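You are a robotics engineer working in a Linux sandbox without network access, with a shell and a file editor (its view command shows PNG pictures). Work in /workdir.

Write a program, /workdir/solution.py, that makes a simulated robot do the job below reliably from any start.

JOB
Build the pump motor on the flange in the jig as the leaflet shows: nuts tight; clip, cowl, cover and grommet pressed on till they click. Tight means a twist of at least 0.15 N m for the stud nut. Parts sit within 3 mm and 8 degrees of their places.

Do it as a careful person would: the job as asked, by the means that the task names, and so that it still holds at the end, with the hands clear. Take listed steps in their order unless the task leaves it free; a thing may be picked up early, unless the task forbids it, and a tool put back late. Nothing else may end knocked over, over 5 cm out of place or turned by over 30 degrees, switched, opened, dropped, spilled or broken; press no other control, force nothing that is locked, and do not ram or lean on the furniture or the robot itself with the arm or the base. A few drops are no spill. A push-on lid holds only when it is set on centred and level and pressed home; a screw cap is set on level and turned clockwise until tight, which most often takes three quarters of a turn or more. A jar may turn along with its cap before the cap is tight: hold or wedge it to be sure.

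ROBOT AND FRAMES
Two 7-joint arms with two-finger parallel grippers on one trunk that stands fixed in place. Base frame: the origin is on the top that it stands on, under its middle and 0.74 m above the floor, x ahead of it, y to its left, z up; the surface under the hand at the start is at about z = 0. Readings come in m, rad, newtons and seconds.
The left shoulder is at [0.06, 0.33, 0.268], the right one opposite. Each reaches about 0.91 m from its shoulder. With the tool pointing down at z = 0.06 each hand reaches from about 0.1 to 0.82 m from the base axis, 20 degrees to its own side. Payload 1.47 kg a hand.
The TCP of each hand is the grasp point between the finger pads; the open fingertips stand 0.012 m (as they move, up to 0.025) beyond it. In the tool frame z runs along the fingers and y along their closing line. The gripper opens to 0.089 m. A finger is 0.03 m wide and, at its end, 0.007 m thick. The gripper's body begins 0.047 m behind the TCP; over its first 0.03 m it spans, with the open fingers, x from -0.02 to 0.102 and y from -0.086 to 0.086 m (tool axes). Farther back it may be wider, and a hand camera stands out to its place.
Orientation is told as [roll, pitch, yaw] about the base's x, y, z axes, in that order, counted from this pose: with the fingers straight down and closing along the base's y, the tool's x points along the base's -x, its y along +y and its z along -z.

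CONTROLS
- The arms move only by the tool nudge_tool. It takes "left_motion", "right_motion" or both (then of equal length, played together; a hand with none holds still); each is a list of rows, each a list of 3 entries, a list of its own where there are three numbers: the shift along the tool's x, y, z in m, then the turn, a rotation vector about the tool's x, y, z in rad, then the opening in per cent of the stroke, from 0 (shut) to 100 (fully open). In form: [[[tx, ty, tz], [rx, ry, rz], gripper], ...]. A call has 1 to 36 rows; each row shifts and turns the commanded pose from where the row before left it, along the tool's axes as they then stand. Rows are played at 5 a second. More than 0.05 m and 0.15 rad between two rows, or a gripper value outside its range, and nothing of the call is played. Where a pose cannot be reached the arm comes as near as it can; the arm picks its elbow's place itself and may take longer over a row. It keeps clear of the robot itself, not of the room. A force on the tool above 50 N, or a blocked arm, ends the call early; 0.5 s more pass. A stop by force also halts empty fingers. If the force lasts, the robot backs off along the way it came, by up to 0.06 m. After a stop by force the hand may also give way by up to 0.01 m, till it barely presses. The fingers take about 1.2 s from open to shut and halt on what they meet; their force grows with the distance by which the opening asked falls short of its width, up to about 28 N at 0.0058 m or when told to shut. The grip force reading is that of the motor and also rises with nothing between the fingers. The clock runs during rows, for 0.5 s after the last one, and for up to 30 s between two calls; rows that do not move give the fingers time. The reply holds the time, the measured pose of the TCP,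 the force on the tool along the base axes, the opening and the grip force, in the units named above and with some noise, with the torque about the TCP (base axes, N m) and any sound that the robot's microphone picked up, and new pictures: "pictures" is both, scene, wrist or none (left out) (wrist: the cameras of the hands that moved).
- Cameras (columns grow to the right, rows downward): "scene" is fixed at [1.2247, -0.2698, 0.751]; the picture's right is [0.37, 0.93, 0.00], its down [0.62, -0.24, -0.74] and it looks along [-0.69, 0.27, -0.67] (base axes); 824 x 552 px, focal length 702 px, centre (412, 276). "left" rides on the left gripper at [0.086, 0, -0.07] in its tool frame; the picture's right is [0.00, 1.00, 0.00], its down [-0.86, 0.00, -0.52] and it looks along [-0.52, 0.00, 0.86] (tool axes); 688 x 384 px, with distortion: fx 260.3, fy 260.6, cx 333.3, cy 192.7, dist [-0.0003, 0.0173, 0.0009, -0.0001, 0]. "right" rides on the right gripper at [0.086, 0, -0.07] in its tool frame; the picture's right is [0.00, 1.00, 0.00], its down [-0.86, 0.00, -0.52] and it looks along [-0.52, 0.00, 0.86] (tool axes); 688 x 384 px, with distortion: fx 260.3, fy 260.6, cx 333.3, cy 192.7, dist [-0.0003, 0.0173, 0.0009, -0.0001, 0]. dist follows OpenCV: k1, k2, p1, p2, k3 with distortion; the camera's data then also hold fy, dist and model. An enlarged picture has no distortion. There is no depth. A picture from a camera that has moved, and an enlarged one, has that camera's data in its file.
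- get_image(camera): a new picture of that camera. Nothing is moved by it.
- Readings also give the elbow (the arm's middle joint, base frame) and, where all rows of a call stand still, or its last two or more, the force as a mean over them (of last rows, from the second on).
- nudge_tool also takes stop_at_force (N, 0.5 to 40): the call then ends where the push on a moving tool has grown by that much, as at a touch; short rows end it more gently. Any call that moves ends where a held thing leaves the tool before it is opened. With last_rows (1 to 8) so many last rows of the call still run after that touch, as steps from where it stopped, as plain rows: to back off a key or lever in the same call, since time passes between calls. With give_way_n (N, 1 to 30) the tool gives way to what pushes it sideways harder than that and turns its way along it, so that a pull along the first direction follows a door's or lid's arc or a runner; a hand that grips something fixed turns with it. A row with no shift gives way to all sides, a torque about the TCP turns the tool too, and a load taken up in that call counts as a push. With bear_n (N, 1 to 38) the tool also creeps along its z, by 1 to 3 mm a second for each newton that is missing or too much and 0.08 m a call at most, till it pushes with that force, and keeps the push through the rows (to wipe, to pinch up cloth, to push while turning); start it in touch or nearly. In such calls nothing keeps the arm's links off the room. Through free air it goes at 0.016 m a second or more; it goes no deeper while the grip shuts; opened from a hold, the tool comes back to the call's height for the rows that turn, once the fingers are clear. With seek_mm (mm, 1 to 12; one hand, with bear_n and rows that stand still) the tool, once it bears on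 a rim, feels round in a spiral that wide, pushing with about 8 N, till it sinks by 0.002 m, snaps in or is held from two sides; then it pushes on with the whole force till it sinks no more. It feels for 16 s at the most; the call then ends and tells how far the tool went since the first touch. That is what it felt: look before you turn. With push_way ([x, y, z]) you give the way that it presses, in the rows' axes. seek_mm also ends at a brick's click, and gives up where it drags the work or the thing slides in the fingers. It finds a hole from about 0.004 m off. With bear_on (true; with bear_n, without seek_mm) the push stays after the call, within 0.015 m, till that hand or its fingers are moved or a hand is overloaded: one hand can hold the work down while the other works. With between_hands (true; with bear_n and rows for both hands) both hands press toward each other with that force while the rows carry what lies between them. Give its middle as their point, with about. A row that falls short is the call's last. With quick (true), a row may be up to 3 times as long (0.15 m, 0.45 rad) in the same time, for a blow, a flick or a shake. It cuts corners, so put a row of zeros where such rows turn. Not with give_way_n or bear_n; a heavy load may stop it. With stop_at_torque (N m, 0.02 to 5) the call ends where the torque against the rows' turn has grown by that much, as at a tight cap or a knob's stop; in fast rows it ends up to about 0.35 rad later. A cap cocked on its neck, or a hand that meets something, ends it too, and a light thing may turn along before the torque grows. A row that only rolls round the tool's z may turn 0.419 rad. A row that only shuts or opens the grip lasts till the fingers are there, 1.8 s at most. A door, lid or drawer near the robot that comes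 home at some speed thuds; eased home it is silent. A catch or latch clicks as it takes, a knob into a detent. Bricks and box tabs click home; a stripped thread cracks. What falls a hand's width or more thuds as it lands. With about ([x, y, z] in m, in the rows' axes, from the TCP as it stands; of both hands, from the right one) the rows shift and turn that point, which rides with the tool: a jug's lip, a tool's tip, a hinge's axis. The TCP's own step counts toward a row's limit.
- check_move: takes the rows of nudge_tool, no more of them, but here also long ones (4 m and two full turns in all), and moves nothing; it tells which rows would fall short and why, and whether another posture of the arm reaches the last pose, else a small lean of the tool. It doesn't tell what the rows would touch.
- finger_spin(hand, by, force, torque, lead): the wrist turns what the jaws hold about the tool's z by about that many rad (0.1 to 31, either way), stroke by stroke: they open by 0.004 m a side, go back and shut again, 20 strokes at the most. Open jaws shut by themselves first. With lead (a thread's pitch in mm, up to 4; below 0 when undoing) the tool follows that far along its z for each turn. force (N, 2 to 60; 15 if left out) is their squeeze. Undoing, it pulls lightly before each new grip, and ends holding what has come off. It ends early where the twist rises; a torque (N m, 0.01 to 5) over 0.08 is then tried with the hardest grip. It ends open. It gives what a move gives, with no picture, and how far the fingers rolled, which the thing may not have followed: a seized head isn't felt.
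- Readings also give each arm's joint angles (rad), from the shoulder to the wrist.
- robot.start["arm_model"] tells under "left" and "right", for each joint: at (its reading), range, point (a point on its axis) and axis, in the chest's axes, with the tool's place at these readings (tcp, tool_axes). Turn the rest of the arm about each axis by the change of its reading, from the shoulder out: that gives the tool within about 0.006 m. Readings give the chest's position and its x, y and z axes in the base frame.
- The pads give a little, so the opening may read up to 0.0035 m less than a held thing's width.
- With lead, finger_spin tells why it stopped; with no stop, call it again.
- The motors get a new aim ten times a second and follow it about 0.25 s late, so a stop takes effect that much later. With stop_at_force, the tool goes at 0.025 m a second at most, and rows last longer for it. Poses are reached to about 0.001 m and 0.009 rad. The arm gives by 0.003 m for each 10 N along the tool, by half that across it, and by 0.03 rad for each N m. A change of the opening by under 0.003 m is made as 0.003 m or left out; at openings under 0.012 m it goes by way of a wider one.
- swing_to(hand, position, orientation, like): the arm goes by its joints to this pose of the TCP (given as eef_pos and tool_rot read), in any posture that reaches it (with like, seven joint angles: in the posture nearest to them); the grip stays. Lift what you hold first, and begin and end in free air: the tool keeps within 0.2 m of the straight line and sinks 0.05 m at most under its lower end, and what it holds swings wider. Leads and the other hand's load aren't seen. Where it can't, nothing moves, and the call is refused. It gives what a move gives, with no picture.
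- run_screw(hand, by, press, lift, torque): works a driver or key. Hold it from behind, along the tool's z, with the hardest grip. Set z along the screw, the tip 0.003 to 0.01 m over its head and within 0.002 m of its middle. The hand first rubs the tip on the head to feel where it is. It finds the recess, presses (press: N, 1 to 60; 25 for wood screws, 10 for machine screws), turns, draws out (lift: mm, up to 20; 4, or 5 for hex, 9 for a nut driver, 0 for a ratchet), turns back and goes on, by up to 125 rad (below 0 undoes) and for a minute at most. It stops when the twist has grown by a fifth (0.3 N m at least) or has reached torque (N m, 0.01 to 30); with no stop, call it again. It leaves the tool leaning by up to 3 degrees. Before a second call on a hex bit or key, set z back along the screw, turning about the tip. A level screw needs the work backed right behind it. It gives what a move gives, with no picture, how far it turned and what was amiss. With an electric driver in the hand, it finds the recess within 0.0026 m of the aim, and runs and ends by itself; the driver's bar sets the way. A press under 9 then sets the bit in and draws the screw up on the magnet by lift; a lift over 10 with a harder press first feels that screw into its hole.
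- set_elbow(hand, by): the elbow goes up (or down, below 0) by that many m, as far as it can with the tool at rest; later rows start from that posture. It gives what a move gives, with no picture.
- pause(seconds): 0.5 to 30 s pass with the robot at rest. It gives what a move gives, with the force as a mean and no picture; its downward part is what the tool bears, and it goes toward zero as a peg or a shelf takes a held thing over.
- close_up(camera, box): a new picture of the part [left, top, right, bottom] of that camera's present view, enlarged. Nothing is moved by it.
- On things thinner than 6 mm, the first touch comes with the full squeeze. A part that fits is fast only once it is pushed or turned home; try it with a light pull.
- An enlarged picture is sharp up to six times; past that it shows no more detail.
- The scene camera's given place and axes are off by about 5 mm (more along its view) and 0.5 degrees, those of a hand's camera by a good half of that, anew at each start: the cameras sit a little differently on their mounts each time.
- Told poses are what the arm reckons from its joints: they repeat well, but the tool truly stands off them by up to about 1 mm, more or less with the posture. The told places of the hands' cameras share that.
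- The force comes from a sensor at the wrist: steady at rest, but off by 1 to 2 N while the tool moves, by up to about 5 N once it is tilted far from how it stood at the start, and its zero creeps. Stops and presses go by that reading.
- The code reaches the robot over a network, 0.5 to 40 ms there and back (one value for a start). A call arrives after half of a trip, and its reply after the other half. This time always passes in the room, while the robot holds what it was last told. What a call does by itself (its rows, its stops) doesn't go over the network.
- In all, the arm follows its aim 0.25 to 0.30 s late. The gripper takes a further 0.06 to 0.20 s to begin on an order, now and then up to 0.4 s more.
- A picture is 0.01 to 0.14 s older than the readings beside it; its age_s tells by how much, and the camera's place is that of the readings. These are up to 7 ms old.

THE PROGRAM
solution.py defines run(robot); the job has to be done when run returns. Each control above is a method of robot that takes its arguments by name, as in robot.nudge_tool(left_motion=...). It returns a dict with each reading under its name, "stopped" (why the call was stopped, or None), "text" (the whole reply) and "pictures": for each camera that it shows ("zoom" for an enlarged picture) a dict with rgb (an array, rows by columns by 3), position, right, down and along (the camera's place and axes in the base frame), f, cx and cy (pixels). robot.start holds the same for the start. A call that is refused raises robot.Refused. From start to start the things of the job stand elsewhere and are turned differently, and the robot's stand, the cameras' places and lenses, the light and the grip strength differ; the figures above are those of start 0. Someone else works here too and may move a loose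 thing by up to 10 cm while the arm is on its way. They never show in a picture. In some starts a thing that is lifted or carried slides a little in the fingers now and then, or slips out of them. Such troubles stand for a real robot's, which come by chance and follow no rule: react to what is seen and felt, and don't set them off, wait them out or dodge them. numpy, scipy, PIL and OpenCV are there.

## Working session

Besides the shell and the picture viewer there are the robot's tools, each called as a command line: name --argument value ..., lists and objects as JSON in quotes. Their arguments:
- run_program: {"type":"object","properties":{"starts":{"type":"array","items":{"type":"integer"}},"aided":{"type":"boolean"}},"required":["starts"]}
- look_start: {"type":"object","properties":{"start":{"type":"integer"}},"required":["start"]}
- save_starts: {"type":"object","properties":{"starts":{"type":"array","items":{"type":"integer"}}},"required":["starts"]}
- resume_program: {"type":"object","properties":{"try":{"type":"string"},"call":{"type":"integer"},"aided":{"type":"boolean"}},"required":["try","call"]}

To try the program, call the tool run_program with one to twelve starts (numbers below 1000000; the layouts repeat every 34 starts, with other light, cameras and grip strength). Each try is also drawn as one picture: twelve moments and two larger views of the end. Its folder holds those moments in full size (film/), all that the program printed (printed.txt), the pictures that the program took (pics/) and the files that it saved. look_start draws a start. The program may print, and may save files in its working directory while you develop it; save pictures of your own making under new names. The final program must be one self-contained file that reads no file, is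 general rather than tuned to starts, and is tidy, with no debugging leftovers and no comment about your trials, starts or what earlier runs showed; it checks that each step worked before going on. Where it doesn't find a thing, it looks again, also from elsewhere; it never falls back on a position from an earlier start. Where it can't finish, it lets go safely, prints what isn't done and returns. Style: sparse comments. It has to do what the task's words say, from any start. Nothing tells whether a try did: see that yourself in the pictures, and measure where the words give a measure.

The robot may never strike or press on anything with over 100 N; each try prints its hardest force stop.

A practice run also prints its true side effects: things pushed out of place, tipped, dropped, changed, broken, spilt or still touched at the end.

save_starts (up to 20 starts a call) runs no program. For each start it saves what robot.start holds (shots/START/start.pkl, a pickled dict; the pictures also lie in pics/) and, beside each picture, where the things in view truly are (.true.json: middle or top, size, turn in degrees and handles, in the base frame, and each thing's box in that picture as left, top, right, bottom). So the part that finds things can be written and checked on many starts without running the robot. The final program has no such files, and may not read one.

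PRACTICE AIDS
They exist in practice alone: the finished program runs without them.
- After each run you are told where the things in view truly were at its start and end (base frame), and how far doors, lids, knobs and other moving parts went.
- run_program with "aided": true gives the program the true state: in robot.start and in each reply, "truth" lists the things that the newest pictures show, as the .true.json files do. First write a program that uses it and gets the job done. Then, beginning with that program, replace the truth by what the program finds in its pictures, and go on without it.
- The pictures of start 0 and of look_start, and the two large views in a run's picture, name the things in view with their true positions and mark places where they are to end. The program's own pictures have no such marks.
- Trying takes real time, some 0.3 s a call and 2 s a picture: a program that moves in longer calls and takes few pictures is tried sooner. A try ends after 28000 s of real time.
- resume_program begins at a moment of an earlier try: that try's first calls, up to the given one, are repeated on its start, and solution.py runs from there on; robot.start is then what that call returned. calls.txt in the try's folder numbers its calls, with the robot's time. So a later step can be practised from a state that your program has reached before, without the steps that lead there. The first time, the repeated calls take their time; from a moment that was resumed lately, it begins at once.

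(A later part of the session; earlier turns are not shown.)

```bash
cd /workdir; cat src/50_hand.py
```

```text
# ---------------------------------------------------------------- moving a hand

STROKE = 0.0888
RELEASE = 0.0045


class Trouble(Exception):
    """A step did not work."""


def gap(balls, things):
    """For each set of balls, its least distance from the things, up to 0.05 m."""
    least = np.full(len(balls), 0.05)
    for thing in things:
        near = norm(balls[..., :3] - thing.middle) - balls[..., 3] < thing.size + 0.05
        if near.any():
            np.minimum.at(least, np.nonzero(near)[0], thing.distance(balls[near][:, :3]) - balls[near][:, 3])
    return least


def apart(balls, others):
    return (norm(balls[..., :, None, :3] - others[..., None, :, :3]) - balls[..., :, None, 3] - others[..., None, :, 3]).min((-1, -2))


def placed(balls, poses):
    centres = balls[:, :3] @ poses[:, :3, :3].transpose(0, 2, 1) + poses[:, None, :3, 3]
    return np.concatenate([centres, np.broadcast_to(balls[:, 3:], (*centres.shape[:2], 1))], -1)


def hull_balls(thing):
    """A few balls that hold a thing, in its own frame."""
    radius, height = thing.shape.radius, thing.shape.height
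    if radius < 0.02:
        return grid((0,), (0,), np.linspace(0.8 * radius, height, int(height / radius) + 2), (radius,))
    around = np.arange(12) * np.pi / 6
    ring = np.c_[np.cos(around), np.sin(around)] * (radius - 0.006)
    return np.array([(*xy, z, 0.008) for xy in [*ring, *ring[::2] / 2] for z in (0.006, height - 0.006)])


def line(start, goal, step=0.04):
    swing = turn_vector(start[:3, :3].T @ goal[:3, :3])
    way = goal[:3, 3] - start[:3, 3]
    count = int(np.ceil(max(norm(way) / step, norm(swing) / 0.14, 1)))
    return [frame(start[:3, 3] + way * share, start[:3, :3] @ turn(swing * share)) for share in np.arange(1, count + 1) / count]


class Hand:
    def __init__(self, cell, side):
        self.cell, self.robot, self.side = cell, cell.robot, side
        self.arm = Arm(self.robot.start, side)
        picture = self.robot.start["pictures"][side]
        self.mount, self.camera = Mount(picture), inverse(self.pose) @ picture_pose(picture)
        self.aim, self.asked, self.tare = self.pose, STROKE, np.zeros(6)
        self.held = self.hold = self.width = self.supposed = None
        self.calibrated, self.shunned, self.failed = False, [], []

    def reading(self, name):
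        return np.array(self.cell.readings[f"{self.side}_{name}"])

    @property
    def pose(self):
        return frame(self.reading("eef_pos"), Rotation.from_euler("xyz", self.reading("tool_rot")).as_matrix() @ DOWN)

    @property
    def joints(self):
        return self.reading("joint angles")

    @property
    def opening(self):
        return float(self.reading("opening"))

    @property
    def load(self):
        """Force and torque on the tool, counted from the last zero."""
        return np.r_[self.reading("ft_force"), self.reading("wrist_torque")] - self.tare

    @property
    def other(self):
        return next(hand for hand in self.cell.hands if hand is not self)

    def balls(self, berth=0.0):
        """The balls of the arm and the gripper; those beyond the shoulder are made wider by the berth."""
        joints = self.joints if self.supposed is None else self.supposed
        balls = np.vstack([self.arm.bulk(joints)[0], placed(rough_balls(self.opening), self.arm.poses(joints))[0]])
        balls[:, 3] += berth
        balls[np.nonzero(self.arm.links < 3)[0], 3] -= berth
        return balls

    def heed(self, reply):
        self.cell.readings = reply
        log(self, reply)  # DEV
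        self.cell.listen(reply)
        if self.held:
            self.held.pose = self.pose @ self.hold
            if self.opening < max(0.4 * self.width, self.asked + 0.0008) or "left the tool" in (reply["stopped"] or ""):
                part, self.held, self.aim = self.held, None, self.pose
                self.cell.forget(part)
                self.grip(self.width + RELEASE)
                raise Trouble(f"the {part.name} slipped out of the {self.side} hand")
        return reply["stopped"] or ("out of reach" if "out of reach" in reply["text"] else None)

    def play(self, poses, opening=None, **options):
        """Goes through the poses; tells why it stopped, if it did."""
        self.asked = self.asked if opening is None else float(np.clip(opening, 0, STROKE))
        for begin in range(0, len(poses), 36):
            aims = [self.aim, *poses[begin:begin + 36]]
            steps = [inverse(before) @ after for before, after in zip(aims, aims[1:])]
            rows = [[step[:3, 3].tolist(), turn_vector(step[:3, :3]).tolist(), 100 * self.asked / STROKE] for step in steps]
            rows = sabotage(self, rows, options)  # DEV
            reply = self.robot.nudge_tool(**{f"{self.side}_motion": rows}, **options)
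            self.aim = aims[-1]
            if stopped := self.heed(reply):
                self.aim = self.pose
                return stopped
        return None

    def move(self, *poses, step=0.04, **options):
        """Straight moves from free air, counted from where the hand truly is."""
        if norm(self.aim[:3, 3] - self.pose[:3, 3]) > 0.0006:
            self.aim = self.pose
        stopped = self.play([pose for ends in zip([self.aim, *poses], poses) for pose in line(*ends, step)], **options)
        if stopped == "out of reach":
            self.shunned.append(self.joints)
        if stopped:
            raise Trouble(f"the {self.side} hand is stopped on its way")

    def rise(self, by, step=0.03):
        self.play(line(self.aim, shifted(self.aim, by * UP), step))

    def grip(self, opening):
        if abs(opening - self.asked) > 0.0005 or abs(opening - self.opening) > 0.003:
            self.play([self.aim], opening)

    def zero(self):
        self.tare = self.tare + self.load

    def touch(self, pose, force, step=0.002):
        """Moves towards the pose till it meets something; tells whether it did."""
        self.zero()
        return bool(self.play(line(self.aim, pose, step), stop_at_force=force))

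    def press(self, force, floor, steady=False):
        """Pushes down ever harder, giving way to all sides, till it bears the force, has sunk to the floor or hears a click."""
        give, place, heard, stalled = self.arm.give(self.joints), self.pose[:3, 3], len(self.cell.sounds), 0
        for _ in range(40):
            push, twist = self.load[:3], self.load[5]
            stalled += push[2] > force - 1.5
            easy = steady or norm(push[:2]) < 1 + 0.1 * force and abs(twist) < 0.04
            if stalled > (1 if easy else 3) or self.pose[2, 3] < floor or self.cell.clicked(heard):
                break
            way = give @ (push - min(max(push[2], 0) + 7, force) * UP) + 0.6 * steady * (place - self.pose[:3, 3]) * (1, 1, 0)
            way[2] = max(way[2], floor - self.pose[2, 3] - 0.004)
            self.play([frame(self.aim[:3, 3] + way, turn(np.clip(0.08 * twist, -0.02, 0.02) * UP) @ self.aim[:3, :3])])

    def ease(self):
        """Takes the push off."""
        if norm(self.aim[:3, 3] - self.pose[:3, 3]) > 0.0016:
            self.play(line(self.aim, frame(self.pose[:3, 3], self.aim[:3, :3]), 0.008))

    def seek(self, force):
        """Bears on a rim and feels round for the way down."""
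        if not self.play([self.aim] * 2, bear_n=force, seek_mm=2, push_way=(-self.aim[2, :3]).tolist()):
            self.aim = shifted(self.pose, -self.arm.give(self.joints) @ self.load[:3])
            self.ease()

    def spin(self, by, torque, lead):
        """Screws with the fingers; tells how far they rolled and whether the torque was reached."""
        reply = self.robot.finger_spin(hand=self.side, by=by, force=15, torque=torque, lead=lead)
        stopped = self.heed(reply) or ""
        self.aim, self.asked = self.pose, self.opening
        return float(re.search(r"rolled: (\S+)", reply["text"])[1]), "twist" in stopped

    def gaps(self, joints, opening=None, fingers=True):
        """For each posture, how near the arm, the gripper and its load come to things, the robot and the clutter."""
        arm, links = self.arm.bulk(joints), self.arm.links
        balls = rough_balls(max(self.opening, self.asked) if opening is None else opening)
        if fingers and self.held:
            balls = np.vstack([balls, placed(hull_balls(self.held), self.hold[None])[0]])
        whole = placed(balls, self.arm.poses(joints))
        tool, limbs = whole[:, fingers | (balls[:, 2] < -0.075)], arm[:, links > 2]
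        things = [thing for thing in self.cell.everything() if thing is not self.held]
        robot = np.c_[apart(np.hstack([limbs, whole]), self.other.balls(0.012)), apart(whole, arm[:, links < 3])]
        bottom = (np.hstack([limbs, tool]) @ (0, 0, 1, -1)).min(1)
        shunned = [np.abs(np.atleast_2d(joints) - posture)[:, :6].max(1) / 4 - 0.025 for posture in self.shunned]
        return np.c_[gap(tool, things), gap(limbs, things), gap(arm[:, links == 2], things) + 0.015, robot - 0.008 * (not fingers),
                     bottom + 0.01 - self.cell.clutter * fingers, np.min([np.ones(len(arm)), *shunned], 0)]

    def room(self, joints, opening=None, fingers=True):
        behind = ~self.cell.before_wall(self.arm.poses(joints)[:, :3, 3])
        return self.gaps(joints, opening, fingers).min(1) - behind

    def passable(self, start, goal, ends):
        """Whether the straight way between two postures is free; near the ends it may be as tight as they are."""
        path = np.linspace(start, goal, int(np.abs(goal - start).max() / 0.025) + 3)
        slopes = np.array([0.06, 0.02, 0.02, 0.03, 0.03, 0.06, 0.02])
        needed = np.min([gaps - 0.003 + np.outer(np.abs(path - end)[:, :6].max(1), slopes) for end, gaps in ends], 0)
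        return all((self.gaps(path[::every]) > np.minimum(needed[::every], 0.022)).all() for every in (8, 1))

    def raised(self, joints, by):
        for inward in (0, 0.4, 0.9):
            pose = self.arm.poses(joints)[0]
            way = UP - inward * unit((pose[:3, 3] - self.arm.shoulder) * (1, 1, 0))
            found, good = self.arm.solve(shifted(pose, by * way)[None], joints)
            if good[0] and np.abs(found[0] - joints).max() < 1.2:
                return found[0]
        return joints

    def route(self, goal):
        """Postures by which the goal is reached without touching anything."""
        start = self.joints
        ends = [(end, self.gaps(end)[0]) for end in (start, goal)]
        if self.passable(start, goal, ends):
            return [goal]
        sides = [[[end]] + [[end, over] for over in (self.raised(end, by) for by in (0.05, 0.11, 0.18, 0.27))
                            if over is not end and self.passable(end, over, ends)] for end in (start, goal)]
        for i, j in sorted(np.ndindex(*map(len, sides)), key=sum)[1:]:
            if self.passable(sides[0][i][-1], sides[1][j][-1], ends):
                return sides[0][i][1:] + sides[1][j][::-1]
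        chance = self.cell.chance
        for attempt in range(900):
            early, late = paths = [side[int(len(side) * chance.random() ** 2)] for side in sides]
            share = chance.random(7) if attempt < 60 or attempt % 3 == 2 else attempt % 3
            via = early[-1] + (late[-1] - early[-1]) * share + chance.normal(0, 0.1 + 0.3 * chance.random(), 7) * (1, 1, 0.7, 1, 0.6, 0.6, 1)
            via[1] -= 0.4 * chance.random() * (attempt < 60 or attempt % 3 == 2)
            if self.arm.slack(via) < 0.1 or self.held and self.arm.poses(via)[0, 2, 2] > -0.4 or self.room(via)[0] < 0.012:
                continue
            reached = [self.passable(path[-1], via, ends) for path in paths]
            if all(reached):
                return self.shortened([*early, via, *late[::-1]], ends)
            for side, path, good in zip(sides, paths, reached):
                side += [[*path, via]] * good
        self.shunned.append(goal)
        raise Trouble(f"the {self.side} arm finds no free way")

    def shortened(self, path, ends):
        """The path without its first posture, and without those that can be passed by."""
        if len(path) < 2:
            return []
        farthest = next(i for i in range(len(path) - 1, 0, -1) if i == 1 or self.passable(path[0], path[i], ends))
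        return [path[farthest], *self.shortened(path[farthest:], ends)]

    def swing(self, goal, splits=3):
        """Goes straight to a posture, in halves where the tool would bow out or the robot refuses."""
        start = self.joints
        path = self.arm.poses(np.linspace(start, goal, 9))
        bow = norm(path[:, :3, 3] - np.linspace(path[0, :3, 3], path[-1, :3, 3], 9)).max()
        if bow < 0.12 or not splits:
            angles = Rotation.from_matrix(path[-1, :3, :3] @ DOWN).as_euler("xyz")
            with suppress(self.robot.Refused):
                _n[0] += 1  # DEV
                reply = self.robot.swing_to(hand=self.side, position=path[-1, :3, 3].tolist(),
                                            orientation=angles.tolist(), like=goal.tolist())
                _n[0] -= 1  # DEV
                self.aim = path[-1]
                if self.heed(reply):
                    self.aim = self.pose
                    self.shunned.append(self.joints)
                    raise Trouble(f"the {self.side} arm met something on its way")
                return
            say("refused", goal)  # DEV
        if not splits:
            self.shunned.append(goal)
            raise Trouble(f"the {self.side} arm cannot swing there")
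        self.swing((start + goal) / 2, splits - 1)
        self.swing(goal, splits - 1)

    def travel(self, goal):
        if np.abs(goal - self.joints).max() > 0.004:
            for joints in self.route(goal):
                self.swing(joints)

    def postures(self, poses):
        """For each pose a posture with a level elbow, or else with a swivelled one, and whether there is any."""
        poses = np.array(poses)
        joints, good = self.arm.solve(poses, self.arm.guess(poses, 0.0))
        close = norm(poses[:, :2, 3] - self.arm.shoulder[:2]) < 0.18
        for swivel in (0.5, -0.5, 1.2, -1.2):
            again = ~good & (close | (np.abs(joints[:, 6]) > 2.9) & (abs(swivel) < 1))
            if again.any():
                joints[again], good[again] = self.arm.solve(poses[again], self.arm.guess(poses[again], swivel))
        return joints, good
```

```bash
cd /workdir; cat src/60_cell.py
```

```text
# ---------------------------------------------------------------- the bench and what is on it

SURE = 0.33


def tool_pose(place, yaw, tilt=0.0):
    """Fingers down, the camera towards yaw; a tilt leans the fingers that way."""
    return frame(place, turn((0, 0, yaw + np.pi)) @ DOWN @ turn((0, tilt, 0)))


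def heading(way):
    return np.arctan2(way[1], way[0])


def in_sight(hand, poses, point, things):
    eyes = (np.array(poses) @ hand.camera)[:, :3, 3]
    sight = eyes[:, None] + (point - eyes)[:, None] * np.linspace(0.3, 0.95, 16)[:, None]
    return gap(np.concatenate([sight, 0 * sight[..., :1]], -1), things) > 0.003


class Cell:
    def __init__(self, robot):
        self.robot, self.readings, self.sounds = robot, robot.start, []
        self.scene, self.chance = Mount(robot.start["pictures"]["scene"]), np.random.default_rng(0)
        self.hands = [Hand(self, side) for side in ("left", "right")]
        self.mast, self.furniture, self.jig, self.active = mast(), [], None, None
        self.loose, self.built, self.lost = [], [], []

    def listen(self, reply):
        self.sounds += re.findall("snap|click|pop", " ".join(re.findall("heard:.*", reply["text"])))

    def clicked(self, since):
        """Whether something has clicked since then, and nothing has come undone after it."""
        return len(self.sounds) > since and self.sounds[-1] != "pop"

    def standing(self, but=None):
        left_out = [but, None, *(hand.held for hand in self.hands)]
        return [thing for thing in [self.jig, *self.built, *self.loose] if thing not in left_out]

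    def everything(self, but=None):
        return [*self.mast, *self.furniture, *self.standing(but)]

    @property
    def clutter(self):
        """The height of the tallest loose thing, seen or not: the hands travel above it."""
        used = [thing.name for thing in [self.jig, *self.built, *(hand.held for hand in self.hands)] if thing]
        return max(shape.height for name, shape in SHAPES.items() if used.count(name) < COUNTS[name])

    def forget(self, part):
        """Takes a part off the map, to be looked for where it last was."""
        self.loose.remove(part)
        self.lost.append(part)

    def forgive(self):
        """Allows the postures and grips that have failed to be tried again."""
        for hand in self.hands:
            hand.shunned, hand.failed = [], []

    def ready(self):
        return sorted((hand for hand in self.hands if hand.calibrated), key=lambda hand: hand is not self.active)

    def look(self, hand=None, point=None, radius=None):
        """A picture by the hand's camera, or by the scene camera: all of it, or so far round a point."""
        camera, mount = (hand.side, hand.mount) if hand else ("scene", self.scene)
        whole = View(self.robot.start["pictures"][camera], mount)
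        if hand:
            whole.told = hand.pose @ hand.camera
        centre, half = whole.size / 2, whole.size / 2
        if point is not None:
            way = unit(point - whole.eye) @ whole.pose[:3, :3]
            half = half * np.clip(radius * whole.scale(point) / max(way[2], 0.5) / half[1], 1 / 6, 1)
            centre = np.clip(whole.pixels(point), half, whole.size - half)
        reply = self.robot.close_up(camera=camera, box=[int(round(x)) for x in (*(centre - half), *(centre + half))])
        self.listen(reply)
        view = View(reply["pictures"]["zoom"], mount)
        view.screens = list(self.mast)
        view.balls = np.vstack([each.balls() for each in self.hands if each is not hand])
        if hand:
            view.screens.append(Thing("gripper", hand.pose, gripper_shape(hand.opening)))
            view.balls = np.vstack([view.balls, hand.arm.bulk(hand.joints)[0, hand.arm.links < 2]])
        keep(self, view, hand)  # DEV
        return view

    def look_at(self, hand, thing, margin=0.006):
        return self.look(hand, thing.middle, thing.size + margin)

    def on_bench(self, view, but=None):
        """The setting of a thing that stands free on the bench."""
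        return Setting(view, view.robot | view.covered(self.standing(but), 1) | view.covered(self.furniture[:2], 4))

    # ------------------------------------------------------------ sharing the room

    def before_wall(self, points):
        return carry(inverse(self.furniture[2].pose), points)[..., 1] < 0

    def parking(self, hand, away_from):
        """Postures on the arm's own side that keep it far from the jig and from a place, the best first."""
        column = np.array([(*place[:2], z, 0.0) for place in (self.jig.place, away_from) for z in (0.15, 0.25, 0.35, 0.45)])
        side, foot = np.sign(hand.arm.shoulder[1]), hand.arm.shoulder * (1, 1, 0)
        poses = [tool_pose(foot + (reach * np.cos(a), reach * np.sin(a), 0.37), a + roll)
                 for a in side * np.arange(-0.3, 2.0, 0.15) for reach in (0.22, 0.27, 0.34) for roll in (1.57, -1.57)]
        joints, good = hand.postures(poses)
        swivelled = [(a - swivel, 0, swivel, 1.7, 0, np.pi - 1.7, 1.57)
                     for a in side * np.sign(hand.arm.axes[0, 2]) * np.arange(-0.3, 1, 0.15) for swivel in (-1.5, -0.8, 0.8, 1.5)]
        joints = np.vstack([hand.joints, joints[good], swivelled])
        tools, arm, links = hand.arm.poses(joints), hand.arm.bulk(joints), hand.arm.links
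        balls = np.concatenate([arm[:, links > 2], placed(rough_balls(STROKE), tools)], 1)
        merit = np.minimum(apart(balls, column), 0.3) + 3 * np.minimum(apart(arm[:, links == 2], column), 0.1)
        merit += 12 * np.minimum(hand.room(joints, STROKE), 0.025)
        merit -= 0.015 * np.abs(joints - hand.joints).max(1) + 0.02 * (np.arange(len(joints)) > 0)
        merit -= (side * tools[:, 1, 3] < 0.2) | (tools[:, 2, 3] < 0.3)
        return joints[np.argsort(-merit)[:6]]

    def park(self, hand, away_from):
        for joints in self.parking(hand, away_from):
            with suppress(Trouble):
                return hand.travel(joints)

    def activate(self, hand, place):
        """Gives this hand the room: the other is folded away."""
        self.park(hand.other, place)
        self.active = hand

    @contextmanager
    def other_parked(self, hand, place):
        """For planning: takes the other arm as folded away."""
        hand.other.supposed = self.parking(hand.other, place)[0]
        try:
            yield
        finally:
            hand.other.supposed = None

    def visit(self, hand, poses, place):
        """Takes the open hand to each of the poses round a place that it can get to."""
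        with self.other_parked(hand, place):
            joints, good = hand.postures(poses)
            joints = joints[good & (hand.room(joints, STROKE) > 0.012)]
        order = np.argsort(joints[:, 6])
        for goal in joints[order[::-1] if hand.joints[6] > 0 else order]:
            self.activate(hand, place)
            try:
                hand.travel(goal)
            except Trouble:
                continue
            if hand.opening < 0.07:
                hand.grip(STROKE)
            yield hand

    # ------------------------------------------------------------ getting to know the place

    def first_look(self):
        """Finds the jig roughly; where it does not show, the hands rise and turn to look about."""
        views = []
        for rise, roll in ((0, 0), (0.19, 0), (0, 2.1), (0, 2.1)):
            for hand in self.hands if rise or roll else []:
                goal = hand.raised(hand.joints, rise)
                goal[6] = np.clip(wrap(goal[6] + roll), -2.9, 2.9)
                with suppress(Trouble):
                    hand.swing(goal)
            latest = [self.look(hand) for hand in (None, *self.hands)]
            views += latest
            found = [item for view in latest for item in spot(Setting(view, view.robot), "jig", np.array([0.45, 0, 0.5]))]
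            score, jig = max(found, key=first, default=(0, None))
            say("first look", score, jig and jig.place)  # DEV
            if score > 0.62:
                self.jig = jig
                return views
        raise Trouble("the jig is not to be seen")

    def map_furniture(self, views):
        sheet = find_leaflet(views, self.jig)
        self.furniture = [*leaflet(sheet), find_wall(views, sheet)]
        say("leaflet", sheet[:2, 3], np.degrees(yaw_of(sheet)), "wall", (inverse(sheet) @ self.furniture[2].pose)[1, 3])  # DEV

    def calibrate(self, hand, back):
        """Finds the jig and the camera's true seat from views on all sides."""
        outward = heading(self.jig.place - hand.arm.shoulder)
        poses = [tool_pose(self.jig.place, outward + roll) @ frame((x, y, z - back))
                 for roll, x, y, z in ((0.6, 0, 0.04, 0), (1.9, -0.02, -0.04, 0), (3.14, 0, 0, -0.055),
                                       (-1.9, 0.02, 0.04, 0), (-0.6, 0, -0.04, 0))]
        close, wide = [], []
        for _ in self.visit(hand, poses, self.jig.place):
            close.append(self.look(hand, self.jig.place + 0.05 * UP, 0.08))
            wide.append(self.look(hand))
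        if len(close) < 3:
            return wide
        hand.mount.learn_bench(np.vstack([view.rgb for view in wide]))
        jig, hand.mount.pose = Thing("jig", self.jig.pose), frame()
        if not hand.other.calibrated:
            jig = max((settle(Setting(view, view.robot), jig, 0.025) for view in wide), key=first)[1]
        for search in (0.008, 0.002):
            support = fit(jig, close, freedom(5, 0.05, 0.01, 3), search, mount_leeway=freedom(3, 3, 0.4, 0.4))
            if not hand.other.calibrated:
                turned = [Thing("jig", jig.pose @ level(yaw=i * np.pi / 2)) for i in range(4)]
                jig = max(turned, key=lambda trial: fit(trial, close, freedom(1, 0.05, 0.01, 0.5), 0))
        say("calibrated", hand.side, len(close), support, jig.place / MM, np.degrees(yaw_of(jig.pose)), hand.mount.pose[:3, 3] / MM, turn_vector(hand.mount.pose[:3, :3]) / MM)  # DEV
        if support > 0.45:
            self.jig, hand.calibrated = jig, True
        return wide

    def get_to_know(self):
        views = self.first_look()
        self.map_furniture(views)
        for back in (0.175, 0.21, 0.25):
            for hand in sorted(self.hands, key=lambda hand: -norm(hand.arm.shoulder - self.jig.place)):
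                if not hand.calibrated:
                    views += self.calibrate(hand, back)
                    self.map_furniture(views)
        if not self.ready():
            raise Trouble("the jig cannot be measured")
        for hand in self.lookouts():
            self.scan(hand)
            if not self.missing():
                break
        say("survey", self.missing(), loud=True)  # DEV

    # ------------------------------------------------------------ finding the parts

    def missing(self):
        known = [thing.name for thing in [self.jig, *self.built, *self.loose]]
        return [name for name in SHAPES if known.count(name) < COUNTS[name]]

    @property
    def area(self):
        return np.r_[self.jig.place[:2], 0.68]

    def lookouts(self, near=None):
        """Brings a camera to one place after another; None stands for the scene camera."""
        yield self.active
        rings = [(self.jig.place, radius) for radius in (0, 0.22, 0.38)]
        for place, radius in rings if near is None else [(near * (1, 1, 0), 0), *rings]:
            for hand in self.ready()[:2 if radius else 1]:
                turns = ALL_ROUND[2::3 if radius else 6] + heading(place - hand.arm.shoulder)
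                poses = [tool_pose(place + (radius * np.cos(a), radius * np.sin(a), 0.3 - radius / 5), a + np.pi * (radius < 0.3))
                         for a in turns]
                yield from self.visit(hand, poses, place)
                yield None

    def confirm(self, hand, thing, reach, sure=SURE):
        """Looks closely at a thing, corrects its pose and tells whether it is there."""
        view, others = self.look_at(hand, thing, reach + 0.004), self.standing(thing)
        if thing.stands:
            setting, leeway = self.on_bench(view, thing), freedom(5, 0.4, 0.01, 5)
        else:
            setting, leeway, sure = setting_for(view, thing.name, others), freedom(1.5, 0.4, 1, 1), 0.6 * sure
        trials = [(thing.pose, reach), (likeness(setting, thing, reach)[1], 0.003)]
        found = [rated([setting], Thing(thing.name, pose), leeway, search, others) for pose, search in trials]
        score, seen = best_rated([setting], found, leeway, others)
        note("confirm", view, seen, score, others, dict(prior=thing.pose, reach=reach))  # DEV
        say("  confirm", thing.name, round(score, 2), seen.place / MM, "moved", (seen.place - thing.place) / MM, round(np.degrees(wrap(yaw_of(seen.pose) - yaw_of(thing.pose))), 1))  # DEV
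        if score > sure:
            thing.pose = seen.pose
        return score > sure

    def scan(self, hand):
        """Adds the missing things that this camera sees standing on the bench."""
        setting = self.on_bench(self.look(hand))
        found = [item for name in self.missing() for item in spot(setting, name, self.area, COUNTS[name] + 3)]
        for score, thing in sorted(found, key=first, reverse=True):
            free = all(other.distance(thing.middle[None])[0] > 0.004 for other in self.standing())
            if score > 0.45 and free and self.before_wall(thing.place) and thing.name in self.missing():
                say("  try", thing.name, round(score, 2))  # DEV
                if self.confirm(hand, thing, 0.006):
                    self.loose.append(thing)

    def viewpoints(self, hand, point):
        """Up to three poses from which the hand sees the point well, from different sides."""
        poses = np.array([tool_pose(point, yaw, tilt) @ frame((0.015, 0, -back)) for yaw in ALL_ROUND[::2] + self.chance.random()
                          for tilt in (0, -0.25, 0.45, 0.85) for back in (0.09, 0.14, 0.2, 0.27)])
        with self.other_parked(hand, point):
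            joints, good = hand.postures(poses)
            good[good] = hand.room(joints[good], STROKE) > 0.016
        ways = (poses @ hand.camera)[:, :3, 3] - point
        merit = in_sight(hand, poses, point, self.everything()) - 3 * norm(ways) - 0.05 * np.abs(joints - hand.joints).max(1)
        spread, chosen = np.full(len(poses), 0.8), []
        while len(chosen) < 3 and (good & (spread > 0.2)).any():
            chosen.append(np.argmax(merit + spread - 9 * ~(good & (spread > 0.2))))
            spread = np.minimum(spread, norm(unit(ways) - unit(ways[chosen[-1]])))
        return poses[chosen]

    def examine(self, name, point, reach, hints=()):
        """Looks at a place from several sides, and adds the part to the map if it lies there, in whichever way."""
        views = []
        for hand in self.ready():
            poses = self.viewpoints(hand, point)
            if len(poses) > 1 and len(views) < 2:
                views = [self.look(hand, point, SHAPES[name].size + reach) for _ in self.visit(hand, poses, point)]
        if len(views) < 2:
            return False
        score, part = identify(views, name, point, self.standing(), hints)
        say("examine", name, point / MM, "score", score, part.middle / MM, "lean", np.degrees(lean_of(part.pose)), "bottom", part.bottom / MM, loud=True)  # DEV
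        for view in views: note("examine", view, part, score, self.standing(), dict(point=point, hints=hints, things=[(t.name, t.pose) for t in self.standing()]))  # DEV
        if score < SURE or any(other.name == name and norm(other.middle - part.middle) < 0.007 for other in self.standing()):
            return False
        if name in EITHER_WAY_UP and part.pose[2, 2] < 0:
            part = centred(name, part.middle, part.pose[:3, :3] @ DOWN)
        if lean_of(part.pose) < 0.08 and part.bottom < 0.0025:
            part.pose = level(*part.place[:2], 0, yaw_of(part.pose))
        self.loose.append(part)
        return True

    def hunt(self, name, near=None):
        """Looks for a part that has fallen or been moved, first near a point, till it is found."""
        tried = []
        for count, hand in enumerate(self.lookouts(near)):
            view, things = self.look(hand), self.standing()
            setting = setting_for(view, name, things)
            setting.masked |= view.covered(self.furniture[:2], 4)
            points = patches(setting, name, self.area if near is None or count > 3 else np.r_[near[:2], 0.3], 6)
            found = [glimpse([setting], name, landing(view, point, name, things), 0.6 * SHAPES[name].size) for point in points]
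            say("  hunt", name, [(round(float(s), 2), *(t.middle / MM).round().astype(int).tolist()) for s, t in sorted(found, key=first, reverse=True)[:4]])  # DEV
            for score, thing in sorted(found, key=first, reverse=True)[:2]:
                fresh = sum(norm(thing.middle - point) < 0.025 for point in tried) < 1 + (score > 0.65)
                if score > 0.42 and fresh and self.before_wall(thing.middle) and len(tried) < 12:
                    tried.append(thing.middle)
                    if self.examine(name, thing.middle, 0.022):
                        return
```

```bash
cd /workdir; cat src/70_grips.py
```

```text
# ---------------------------------------------------------------- choosing grips

TILTS = (0, 0.26, -0.26, 0.52, -0.5, 0.78, 0.95)
ACROSS_X, ACROSS_Y = np.array([0.5, 1.5]) * np.pi, np.array([0, 1]) * np.pi


@dataclass
class Grip:
    """The part's width there, the fingertips' height over its foot, their place along its y and the opening asked, in mm."""
    width: float
    tip: float
    sides: tuple = tuple(ALL_ROUND)
    y: float = 0
    merit: float = 0
    shut: float = 0


GRIPS = {
    "bearing": [Grip(26, 3)],
    "stator": [Grip(45, 14, [np.pi / 2], -52, 6), Grip(45, 16, [-np.pi / 2], -50, 3), Grip(62, 49.5, ACROSS_Y, merit=-1),
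               Grip(62, 16, np.radians([50, 130, -50, -130]), merit=-3)],
    "rotor": [Grip(9.6, 104)],
    "spacer": [Grip(18, 2)],
    "shield": [Grip(54.4, 12.8)],
    "nut": [Grip(22.2, 9)],
    "seal": [Grip(20, 2, shut=16.5)],
    "fan": [Grip(48.5, 1.8)],
    "clip": [Grip(18, 3)],
    "cowl": [Grip(60, 20)],
    "capacitor": [Grip(20.5, 24)],
    "connector": [Grip(14, 22, ACROSS_X), Grip(20, 20, ACROSS_Y)],
    "cover": [Grip(51.2, 5, ACROSS_X), Grip(33, 5, ACROSS_Y)],
    "grommet": [Grip(18, 6.5)],
}
# For parts that lie anyhow; the height is that at which the pads meet them.
WAISTS = {name: [replace(grip, tip=SHAPES[name].height / 2 / MM) for grip in grips] for name, grips in GRIPS.items()} | {
    "stator": [Grip(62, 30), Grip(62, 14, merit=-1), Grip(62, 48, merit=-1)],
    "rotor": [Grip(32.4, 59), Grip(9.6, 96, merit=-3)],
    "shield": [Grip(60, 9)],
    "nut": [Grip(22.2, 9)],
}


def hold_pose(width, tip, yaw, tilt):
    """The tool's pose in a part's frame, with the pads' lowest point at the height tip."""
    axes = tool_pose((0, 0, 0), yaw, tilt)[:3, :3]
    corner, touch = (axes @ (-0.011 * share, 0, fingertip(width) - 0.005) for share in (np.sign(tilt), np.clip(tilt / 0.45, -1, 1)))
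    return frame((-touch[0], -touch[1], tip + 0.005 - corner[2]), axes)


def above(pose, rise, aside=0.0):
    """The pose raised, and drawn aside the way the tool leans."""
    return shifted(pose, rise * UP - aside * pose[:3, 2] * (1, 1, 0))


def clearance(poses, opening, things, rise=0.0, aside=0.0):
    """How near the gripper comes to the things at each pose and on the way up from it."""
    lifts = np.linspace(0, rise, int(np.ceil((rise + aside) / 0.02)) + 1)
    poses = np.array([above(pose, lift, np.interp(lift, (0.02, max(rise, 0.03)), (0, aside))) for pose in poses for lift in lifts])
    return gap(placed(gripper_balls(opening), poses), things).reshape(-1, len(lifts)).min(1)


@dataclass
class Reach:
    """A way for a hand to get at a part, or to put one down."""
    hand: Hand
    hold: np.ndarray
    grip: Grip
    opening: float
    pose: np.ndarray
    rise: float
    joints: np.ndarray
    merit: float
    aside: float = 0


def best(options):
    return max(options, key=lambda option: option.merit, default=None)


def approaches(hand, poses, opening, rises, aside=0.0):
    """For each pose the least of its rises from which the arm can come down, the posture there and its ease."""
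    poses, rises = np.array(poses), np.broadcast_to(rises, (len(poses), np.shape(rises)[-1]))
    low, good = hand.postures(poses)
    good[good] = hand.room(low[good], opening, fingers=False) > 0.004
    chosen, joints = np.full(len(poses), np.nan), low.copy()
    for rise in rises.T:
        left = np.nonzero(good & np.isnan(chosen))[0]
        if len(left):
            high, reached = hand.arm.solve(np.array([above(poses[i], rise[i], aside) for i in left]), low[left])
            fine = reached & (np.abs(high - low[left]).max(1) < 1) & (hand.room(high, opening) > 0.012)
            for share in (0.33, 0.67):
                fine[fine] = hand.room((low[left] * share + high * (1 - share))[fine], opening, fingers=False) > 0.004
            chosen[left[fine]], joints[left[fine]] = rise[left[fine]], high[fine]
    return chosen, joints, np.minimum(np.minimum(hand.arm.slack(low), hand.arm.slack(joints)), 0.4)


def lowest(poses, opening):
    """The height of the gripper's lowest point at each pose."""
    balls, heights = gripper_balls(opening), np.array(poses)[:, 2]
    return (heights[:, :3] @ balls[:, :3].T - balls[:, 3]).min(1) + heights[:, 3]


def pick_options(cell, hand, part, grip, holds):
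    """Those of the holds with which the hand can take the part where it is."""
    others, width, poses = cell.everything(part), grip.width * MM, part.pose @ np.array(holds)
    untried, options = clearance(poses, width + 0.001, [part]) > -0.0002, []
    for pose in hand.failed:
        untried &= (norm(poses[:, :3, 3] - pose[:3, 3]) > 0.012) | (norm(turn_vector(poses[:, :3, :3] @ pose[:3, :3].T)) > 0.45)
    for spare, aside in ((0.012, 0), (0.006, 0), (0.006, 0.06)):
        if aside and options:
            break
        least = max(cell.clutter, part.top) + 0.02 - lowest(poses, width + spare)
        rises, joints, ease = approaches(hand, poses, width + spare, least[:, None] + (0, 0.03, 0.07, 0.12), aside)
        for i in np.nonzero(untried & np.isfinite(rises))[0]:
            free = clearance(poses[[i]], width + spare, others, rises[i], aside)[0]
            if free > spare / 6 and clearance(poses[[i]], width + spare, [part], rises[i], aside)[0] > 0.0015:
                seen = in_sight(hand, [above(poses[i], 0.03)], part.middle, others)[0]
                merit = min(free, 0.012) / 0.006 + 2 * ease[i] + 3 * seen - 8 * (rises[i] - least[i]) + 100 * spare + grip.merit
                options.append(Reach(hand, holds[i], grip, width + spare, poses[i], rises[i], joints[i], merit, aside))
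                untried[i] = False
    return options


def upright_holds(grip, tilt):
    return [level(y=grip.y * MM) @ hold_pose(grip.width * MM, grip.tip * MM, side, tilt) for side in grip.sides]


def resting(part, holds, width):
    """For each hold, the tool's pose over a spot where it lets the part go as upright as it can, and how far from upright that is."""
    hull = part.shape.hull
    foot = np.abs(hull[hull[:, 2] < 0.0005, :2]).max(0).min()
    sway = 0.6 * np.arctan2(foot, part.shape.height / 2)
    axes = holds[:, :3, 1] * np.where((np.cross(UP, holds[:, :3, 2]) * holds[:, :3, 1]).sum(1) < 0, -1, 1)[:, None]
    poses, leans = holds.copy(), np.full(len(holds), np.inf)
    for lean in (np.pi, 2.3, np.pi / 2, 1.35, sway, sway / 2, 0):
        swings = Rotation.from_rotvec(lean * axes).as_matrix()
        trial = holds.copy()
        trial[:, :3] = swings @ holds[:, :3]
        trial[:, 2, 3] -= (swings[:, 2] @ hull.T).min(1)
        drop = np.maximum(0.0008 - lowest(trial, width), 0)
        trial[:, 2, 3] += drop
        fine = (drop < 0.003) & (trial[:, 2, 2] < -0.4)
        poses[fine], leans[fine] = trial[fine], lean + 30 * drop[fine]
    return poses, leans


def any_holds(part, grip):
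    """Holds round the part's waist that suit the way it lies, with their merits: the more upright they can set it down, the better."""
    width = grip.width * MM
    uphill = 0 if part.name in PERIODS else heading(part.pose[2, :3])
    aims = np.array([tool_pose((0, 0, grip.tip * MM), side + uphill, tilt) for side in grip.sides for tilt in np.arange(-24, 24) * np.pi / 24])
    slopes = (part.pose @ aims)[:, 2]
    aims = aims[(slopes[:, 2] < -0.42) & (np.abs(slopes[:, 1]) < 0.45)]
    offsets = grid((-0.009, -0.004, 0, 0.004, 0.009), (0.003, 0.006, 0.012))
    holds = (aims[:, None] @ np.array([frame((x, 0, deep - fingertip(width))) for x, deep in offsets])).reshape(-1, 4, 4)
    poses, (rests, leans) = part.pose @ holds, resting(part, holds, width)
    merits = np.tile(60 * offsets[:, 1] - 80 * np.abs(offsets[:, 0]), len(aims)) + grip.merit - 4 * leans
    merits += 1.2 * (-poses[:, 2, 2] - rests[:, 2, 2]) - 2 * np.abs(poses[:, 2, 1])
    merits[lowest(poses, width) < 0.001] = -np.inf
    return holds[np.isfinite(merits)], merits[np.isfinite(merits)]


def free_spots(cell, hand, part):
    """Places on the bench with room all round and within easy reach, the best first."""
    spots = grid(np.arange(0.2, 0.66, 0.025), np.arange(-0.325, 0.33, 0.025), (0,))
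    spots = spots[cell.before_wall(spots)]
    free = np.min([thing.distance(spots + 0.01 * UP) for thing in cell.everything(part)], 0) - part.size
    stretch = np.abs(norm((spots - hand.arm.shoulder)[:, :2]) - 0.45)
    merit = np.minimum(free, 0.07) / 0.015 - norm((spots - part.place)[:, :2]) / 0.15 - (stretch / 0.12) ** 2
    chosen = []
    for spot in spots[free > 0.02][np.argsort(-merit[free > 0.02])]:
        if len(chosen) < 8 and all(norm(spot - other) > 0.06 for other in chosen):
            chosen.append(spot)
    return chosen


def rest_option(cell, hand, part, grip, hold):
    """A way to set the part, held so, down on a free spot."""
    others, opening = cell.everything(part), grip.width * MM + 0.012
    rests, leans = resting(part, hold[None], grip.width * MM)
    for spot in free_spots(cell, hand, part) if np.isfinite(leans[0]) else []:
        poses = np.array([level(*spot, yaw) @ rests[0] for yaw in ALL_ROUND[::2]])
        rises, joints, ease = approaches(hand, poses, opening, cell.clutter + np.array([0.02, 0.05, 0.1]))
        options = []
        for i in np.nonzero(np.isfinite(rises))[0]:
            free = clearance(poses[[i]], opening, others, rises[i])[0]
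            if free > 0.006:
                merit = min(free, 0.03) / 0.015 + 4 * ease[i] - 0.5 * np.abs(joints[i] - hand.joints).max()
                options.append(Reach(hand, hold, grip, opening, poses[i], rises[i], joints[i], merit))
        if options:
            return best(options)
    return None


def shift_option(cell, part):
    """A way to take a part, however it lies, and to set it down on a free spot."""
    batches = []
    for grip in WAISTS[part.name]:
        holds, merits = any_holds(part, grip)
        for rank in np.unique(np.floor(merits)):
            chosen = cell.chance.permutation(np.nonzero(np.floor(merits) == rank)[0])[:200]
            batches.append((rank, grip, holds[chosen]))
    if part.stands:
        batches += [(99 - i, grip, upright_holds(grip, tilt)) for i, tilt in enumerate(TILTS) for grip in GRIPS[part.name]]
    for _, grip, holds in sorted(batches, key=first, reverse=True):
        for hand in cell.ready():
            with cell.other_parked(hand, part.place):
                options = sorted(pick_options(cell, hand, part, grip, holds), key=lambda option: -option.merit)
                for option in options[:4]:
                    if rest_option(cell, hand, part, grip, option.hold):
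                        return option
    return None
```

```bash
cd /workdir; sed -n 1,250p src/80_job.py
```

```text
# ---------------------------------------------------------------- handling parts

WEIGHTS = {"stator": 6.6, "rotor": 3.3, "shield": 1.4}


class Handler:
    """Takes parts up, keeps an eye on them and sets them down."""

    def __init__(self, cell):
        self.cell, self.taken = cell, None

    def approach(self, reach, part):
        """Brings the open fingers round the part, looking at it twice on the way."""
        cell, hand = self.cell, reach.hand
        for search, sure in ((0.007, 0.85 * SURE), (0.003, 0.55 * SURE)):
            if not cell.confirm(hand, part, search, sure):
                raise Trouble(f"the {part.name} is not where it was")
            pose = part.pose @ reach.hold
            hand.move(shifted(pose, (part.top + 0.008 - lowest([pose], reach.opening)[0]) * UP))
        hand.move(pose, stop_at_force=8)

    def take(self, reach, part):
        cell, hand, grip = self.cell, reach.hand, reach.grip
        cell.activate(hand, part.place)
        hand.grip(min(reach.opening, hand.asked))
        hand.travel(reach.joints)
        hand.grip(reach.opening)
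        try:
            self.approach(reach, part)
            hand.zero()
            hand.grip(grip.shut * MM)
            if not max(grip.width - 4, grip.shut + 0.5) < hand.opening / MM < grip.width + 2.5:
                raise Trouble(f"the fingers missed the {part.name}")
        except Trouble:
            hand.failed.append(reach.pose)
            cell.forget(part)
            hand.grip(reach.opening)
            raise
        hand.held, hand.hold, hand.width = part, inverse(hand.pose) @ part.pose, hand.opening
        self.taken = replace(reach, pose=hand.pose)
        self.measure(hand, [part.pose], freedom(1, 0.1, 0.01, 2) if part.stands else freedom(1.5, 1, 4, 4))
        self.lift(hand)
        if reach.aside:
            hand.move(above(reach.pose, reach.rise, reach.aside), step=0.015)
        self.regard(hand)
        self.withdraw(hand)

    def lift(self, hand):
        """Lifts the part a little; one that lies on the work is left there if it pulls the work along."""
        part = hand.held
        if part.bottom < 0.004:
            hand.rise(0.012, 0.003)
            return hand.rise(0.008)
        for _ in range(4):
            hand.rise(0.005, 0.003)
            if -hand.load[2] > WEIGHTS.get(part.name, 0.5) + 2.5:
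                hand.move(self.taken.pose, step=0.003)
                self.let_go(hand, self.taken.opening)
                raise Trouble(f"the {part.name} is stuck")

    def measure(self, hand, poses, leeway):
        """Sees how the part sits in the hand; the first of the poses is left only for a clearly better one."""
        part, things = hand.held, self.cell.standing()
        view, trials = self.cell.look_at(hand, part, 0.008), [Thing(part.name, pose) for pose in poses]
        support, seen = fit(trials[0], [view], leeway, 0.003, things), trials[0]
        if support < 0.62:
            scores = [support] + [fit(trial, [view], leeway, 0.003, things) - 0.08 for trial in trials[1:]]
            support, seen = max(scores), trials[np.argmax(scores)]
        note("held", view, seen, support, things)  # DEV
        say("  held", part.name, round(support, 2), trials.index(seen), (seen.place - part.place) @ hand.pose[:3, :3] / MM, np.degrees(turn_vector(seen.pose[:3, :3] @ part.pose[:3, :3].T) @ hand.pose[:3, :3]))  # DEV
        if support > 0.42:
            part.pose, hand.hold = seen.pose, inverse(hand.pose) @ seen.pose

    def regard(self, hand):
        """Measures whether the lifted part has slid or swung in the fingers, and objects if it has gone too far."""
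        part, pads = hand.held, frame((0, 0, fingertip(hand.width) - 0.004))
        slid = [shifted(part.pose, -slide * UP) for slide in (0, 0.003, 0.006, 0.009, 0.012)]
        swung = [hand.pose @ pads @ frame(axes=turn((0, angle, 0))) @ inverse(pads) @ hand.hold
                 for angle in np.outer((0.1, 0.2, 0.35, 0.5), (1, -1)).ravel()]
        self.measure(hand, slid + swung, freedom(0.35 + 20 * norm(hand.hold[:3, 3] - pads[:3, 3]), 1, 1.2, 1))
        off = inverse(pads) @ hand.hold @ self.taken.hold @ pads
        say("  slide", norm(off[:3, 3]) / MM, "swing", np.degrees(lean_of(self.taken.hold @ hand.hold)))  # DEV
        if norm(off[:3, 3]) > 0.006 or lean_of(self.taken.hold @ hand.hold) > 0.09:
            raise Trouble(f"the {part.name} has shifted in the fingers")

    def let_go(self, hand, opening):
        part, hand.held = hand.held, None
        hand.play([hand.aim] * 2, min(hand.width + RELEASE, opening))
        if opening > hand.asked + 0.003:
            hand.grip(opening)
        hand.rise(max(part.top + 0.008 - lowest([hand.pose], opening)[0], 0.003), 0.012)

    def withdraw(self, hand):
        """Rises straight up, clear of all that stands near."""
        near = [thing.top for thing in self.cell.standing()
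                if norm((thing.middle - hand.pose[:3, 3])[:2]) < min(thing.shape.radius, 0.06) + 0.03]
        bottom = min(lowest([hand.pose], hand.opening)[0], hand.held.bottom if hand.held else 1)
        rise = max([self.cell.clutter, *near]) + 0.018 - bottom
        if rise > 0.003:
            hand.rise(rise, 0.015)

    def set_down(self, hand):
        """Puts the held part on a free spot, as upright as can be, or else back where it was."""
        cell, part = self.cell, hand.held
        reach = rest_option(cell, hand, part, self.taken.grip, inverse(hand.hold)) or self.taken
        say("set down", part.name, reach.pose[:3, 3] / MM, "lean", np.degrees(lean_of(reach.pose @ hand.hold)), "back" if reach is self.taken else "", loud=True)  # DEV
        hand.travel(reach.joints)
        hand.move(shifted(reach.pose, 0.022 * UP), step=0.02)
        if hand.touch(reach.pose, 4, 0.003) and hand.pose[2, 3] > reach.pose[2, 3] + 0.002:
            hand.press(7, reach.pose[2, 3] + 0.001)
            hand.ease()
        self.let_go(hand, reach.opening)
        if lean_of(part.pose) < 0.5 and part.bottom < 0.005:
            part.pose = level(*part.place[:2], 0, yaw_of(part.pose))
        else:
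            cell.forget(part)
        self.withdraw(hand)

    def shift(self, part):
        """Stands a part where a hand can take it to the jig, or else takes a neighbour out of its way."""
        cell = self.cell
        others = [other for other in cell.loose if other is not part and other.name in GRIPS]
        for each in [part, *sorted((other for other in others if other.distance(part.middle[None])[0] < 0.07),
                                   key=lambda other: norm(other.middle - part.middle))]:
            if reach := shift_option(cell, each):
                say("shift", each.name, reach.hand.side, "tilt", np.degrees(np.pi - lean_of(reach.pose)), reach.grip.width, reach.grip.tip, loud=True)  # DEV
                self.take(reach, each)
                return self.set_down(reach.hand)
        cell.forget(part)
        cell.forgive()
        raise Trouble(f"no hand can get at the {part.name}")

    def clear_hand(self):
        """Leaves the working hand empty and in free air."""
        hand = self.cell.active
        hand.ease()
        self.withdraw(hand)
        if hand.held:
            self.set_down(hand)


# ---------------------------------------------------------------- the job

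PITCH = 1.0
THREAD = 5.9
TIGHT = 0.25
FIRM = 42


@dataclass
class Step:
    """Heights of the part's foot in mm: on its seat, where it meets its mate, and where it can no longer go astray."""
    label: str
    seat: float
    entry: float
    snug: float
    on: str = "jig"
    at: tuple = (0, 0)
    clicks: bool = False
    tight: bool = True
    drop: int = 0
    span: float = 0
    push: float = 12

    @property
    def name(self):
        return self.label.split()[-1]

    @property
    def turns(self):
        """The turns about its own axis that leave the part as it was."""
        return np.arange(0, 6.28, PERIODS[self.name]) if self.name in PERIODS else ALL_ROUND


STEPS = [
    Step("lower bearing", 42, 46, 46.6, drop=3),
    Step("stator", 42, 99.5, 44, span=55, push=5),
    Step("rotor", 12, 102, 40, "stator"),
    Step("upper bearing", 96, 144, 141.5, "rotor", drop=5, span=12.5),
    Step("spacer", 104, 144, 141.5, "rotor", drop=2, span=12.5),
    Step("shield", 96, 144, 103, span=20),
    Step("first nut", 108, 123.5, 121, at=STUDS[0], tight=False, push=5),
    Step("second nut", 108, 123.5, 121, at=STUDS[1], push=5),
    # Tightened alone, the first nut would lever the shield up.
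    Step("tightening of the first nut", 108, 123.5, 121, at=STUDS[0], push=5),
    Step("third nut", 108, 123.5, 121, at=STUDS[2], push=5),
    Step("seal", 116, 144, 141.5, "rotor", drop=1, span=12.5),
    Step("fan", 124, 144, 141.5, "rotor", drop=1, span=12.5),
    Step("clip", 136.7, 144, 141.5, "rotor", clicks=True),
    Step("cowl", 108, 149, 112, clicks=True),
    Step("connector", 62.2, 90, 87.5, "stator", (12.1, BOX_Y), drop=14),
    Step("capacitor", 63.3, 90, 87.5, "stator", (-9.4, BOX_Y), drop=14),
    Step("cover", 86, 90, 88.8, "stator", (0, BOX_Y), clicks=True),
    Step("grommet", 106, 111, 109.3, "cover", (0, BOX_Y), clicks=True),
]


class Builder(Handler):
    def __init__(self, cell):
        super().__init__(cell)
        self.done, self.began, self.tries = [], 0, 0

    def seat(self, step, height=None):
        return self.cell.jig.pose @ level(*np.array([*step.at, step.seat if height is None else height]) * MM)

    def height(self, part):
        return (part.place[2] - self.cell.jig.place[2]) / MM

    def mate(self, step):
        return next(thing for thing in [*self.cell.built, self.cell.jig] if thing.name == step.on)

    def mouth(self, step):
        """Where the part meets its mate, in the mate's frame."""
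        mate = self.mate(step)
        return np.array([*(step.at if mate.name in ("jig", "stator") else (0, 0)), step.entry - self.height(mate)]) * MM

    def in_way(self, step, part):
        """Whether the part is on its seat or needs only a push to get there."""
        off = inverse(self.seat(step)) @ part.pose
        straight = lean_of(off) < 0.2 and (part.name not in PERIODS or abs(wrap(yaw_of(off), PERIODS[part.name])) < 0.1)
        highest = np.clip(step.entry - 1, step.snug, step.snug + 3)
        return straight and norm(off[:2, 3]) < 0.0025 and step.seat - 3 < self.height(part) < highest

    # ------------------------------------------------------------ planning

    def seat_options(self, hand, step, part, holds, opening, drops):
        """Ways to come straight down to these poses in the frame of the seated part."""
        cell = self.cell
        things = cell.everything(part)
        least = max(step.entry * MM, *(thing.top for thing in [cell.jig, *cell.built])) + 0.022 - step.seat * MM
        poses = [self.seat(step) @ hold for hold in holds]
        rises, joints, ease = approaches(hand, poses, opening, least + np.array([0, 0.015, 0.03]))
        options = []
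        for i in np.nonzero(np.isfinite(rises))[0]:
            lifted = [shifted(poses[i], drop * MM * UP) for drop in range(drops + 1)]
            frees = clearance(lifted, opening, things)
            drop = np.argmax(frees > 0.0006)
            free = clearance([shifted(lifted[drop], 0.004 * UP)], opening, things, rises[i] - 0.004)[0]
            if min(frees[drop], free) > 0.0006:
                target = self.seat(step, min(step.entry, step.seat + 50) + 6)[:3, 3]
                seen = in_sight(hand, [shifted(poses[i], (step.entry - step.seat + 22) * MM * UP)], target, things)[0]
                merit = min(free, 0.006) / 0.002 + 4 * ease[i] + 2 * seen - 0.4 * drop
                options.append(Reach(hand, holds[i], None, opening, poses[i], rises[i], joints[i], merit))
        return options

    def place_option(self, hand, step, part, grip, hold):
        holds = [level(yaw=yaw) @ hold for yaw in step.turns]
        options = self.seat_options(hand, step, part, holds, grip.width * MM + RELEASE, step.drop)
        for option in options:
            option.merit -= 0.2 * np.abs(option.joints - hand.joints).max()
```

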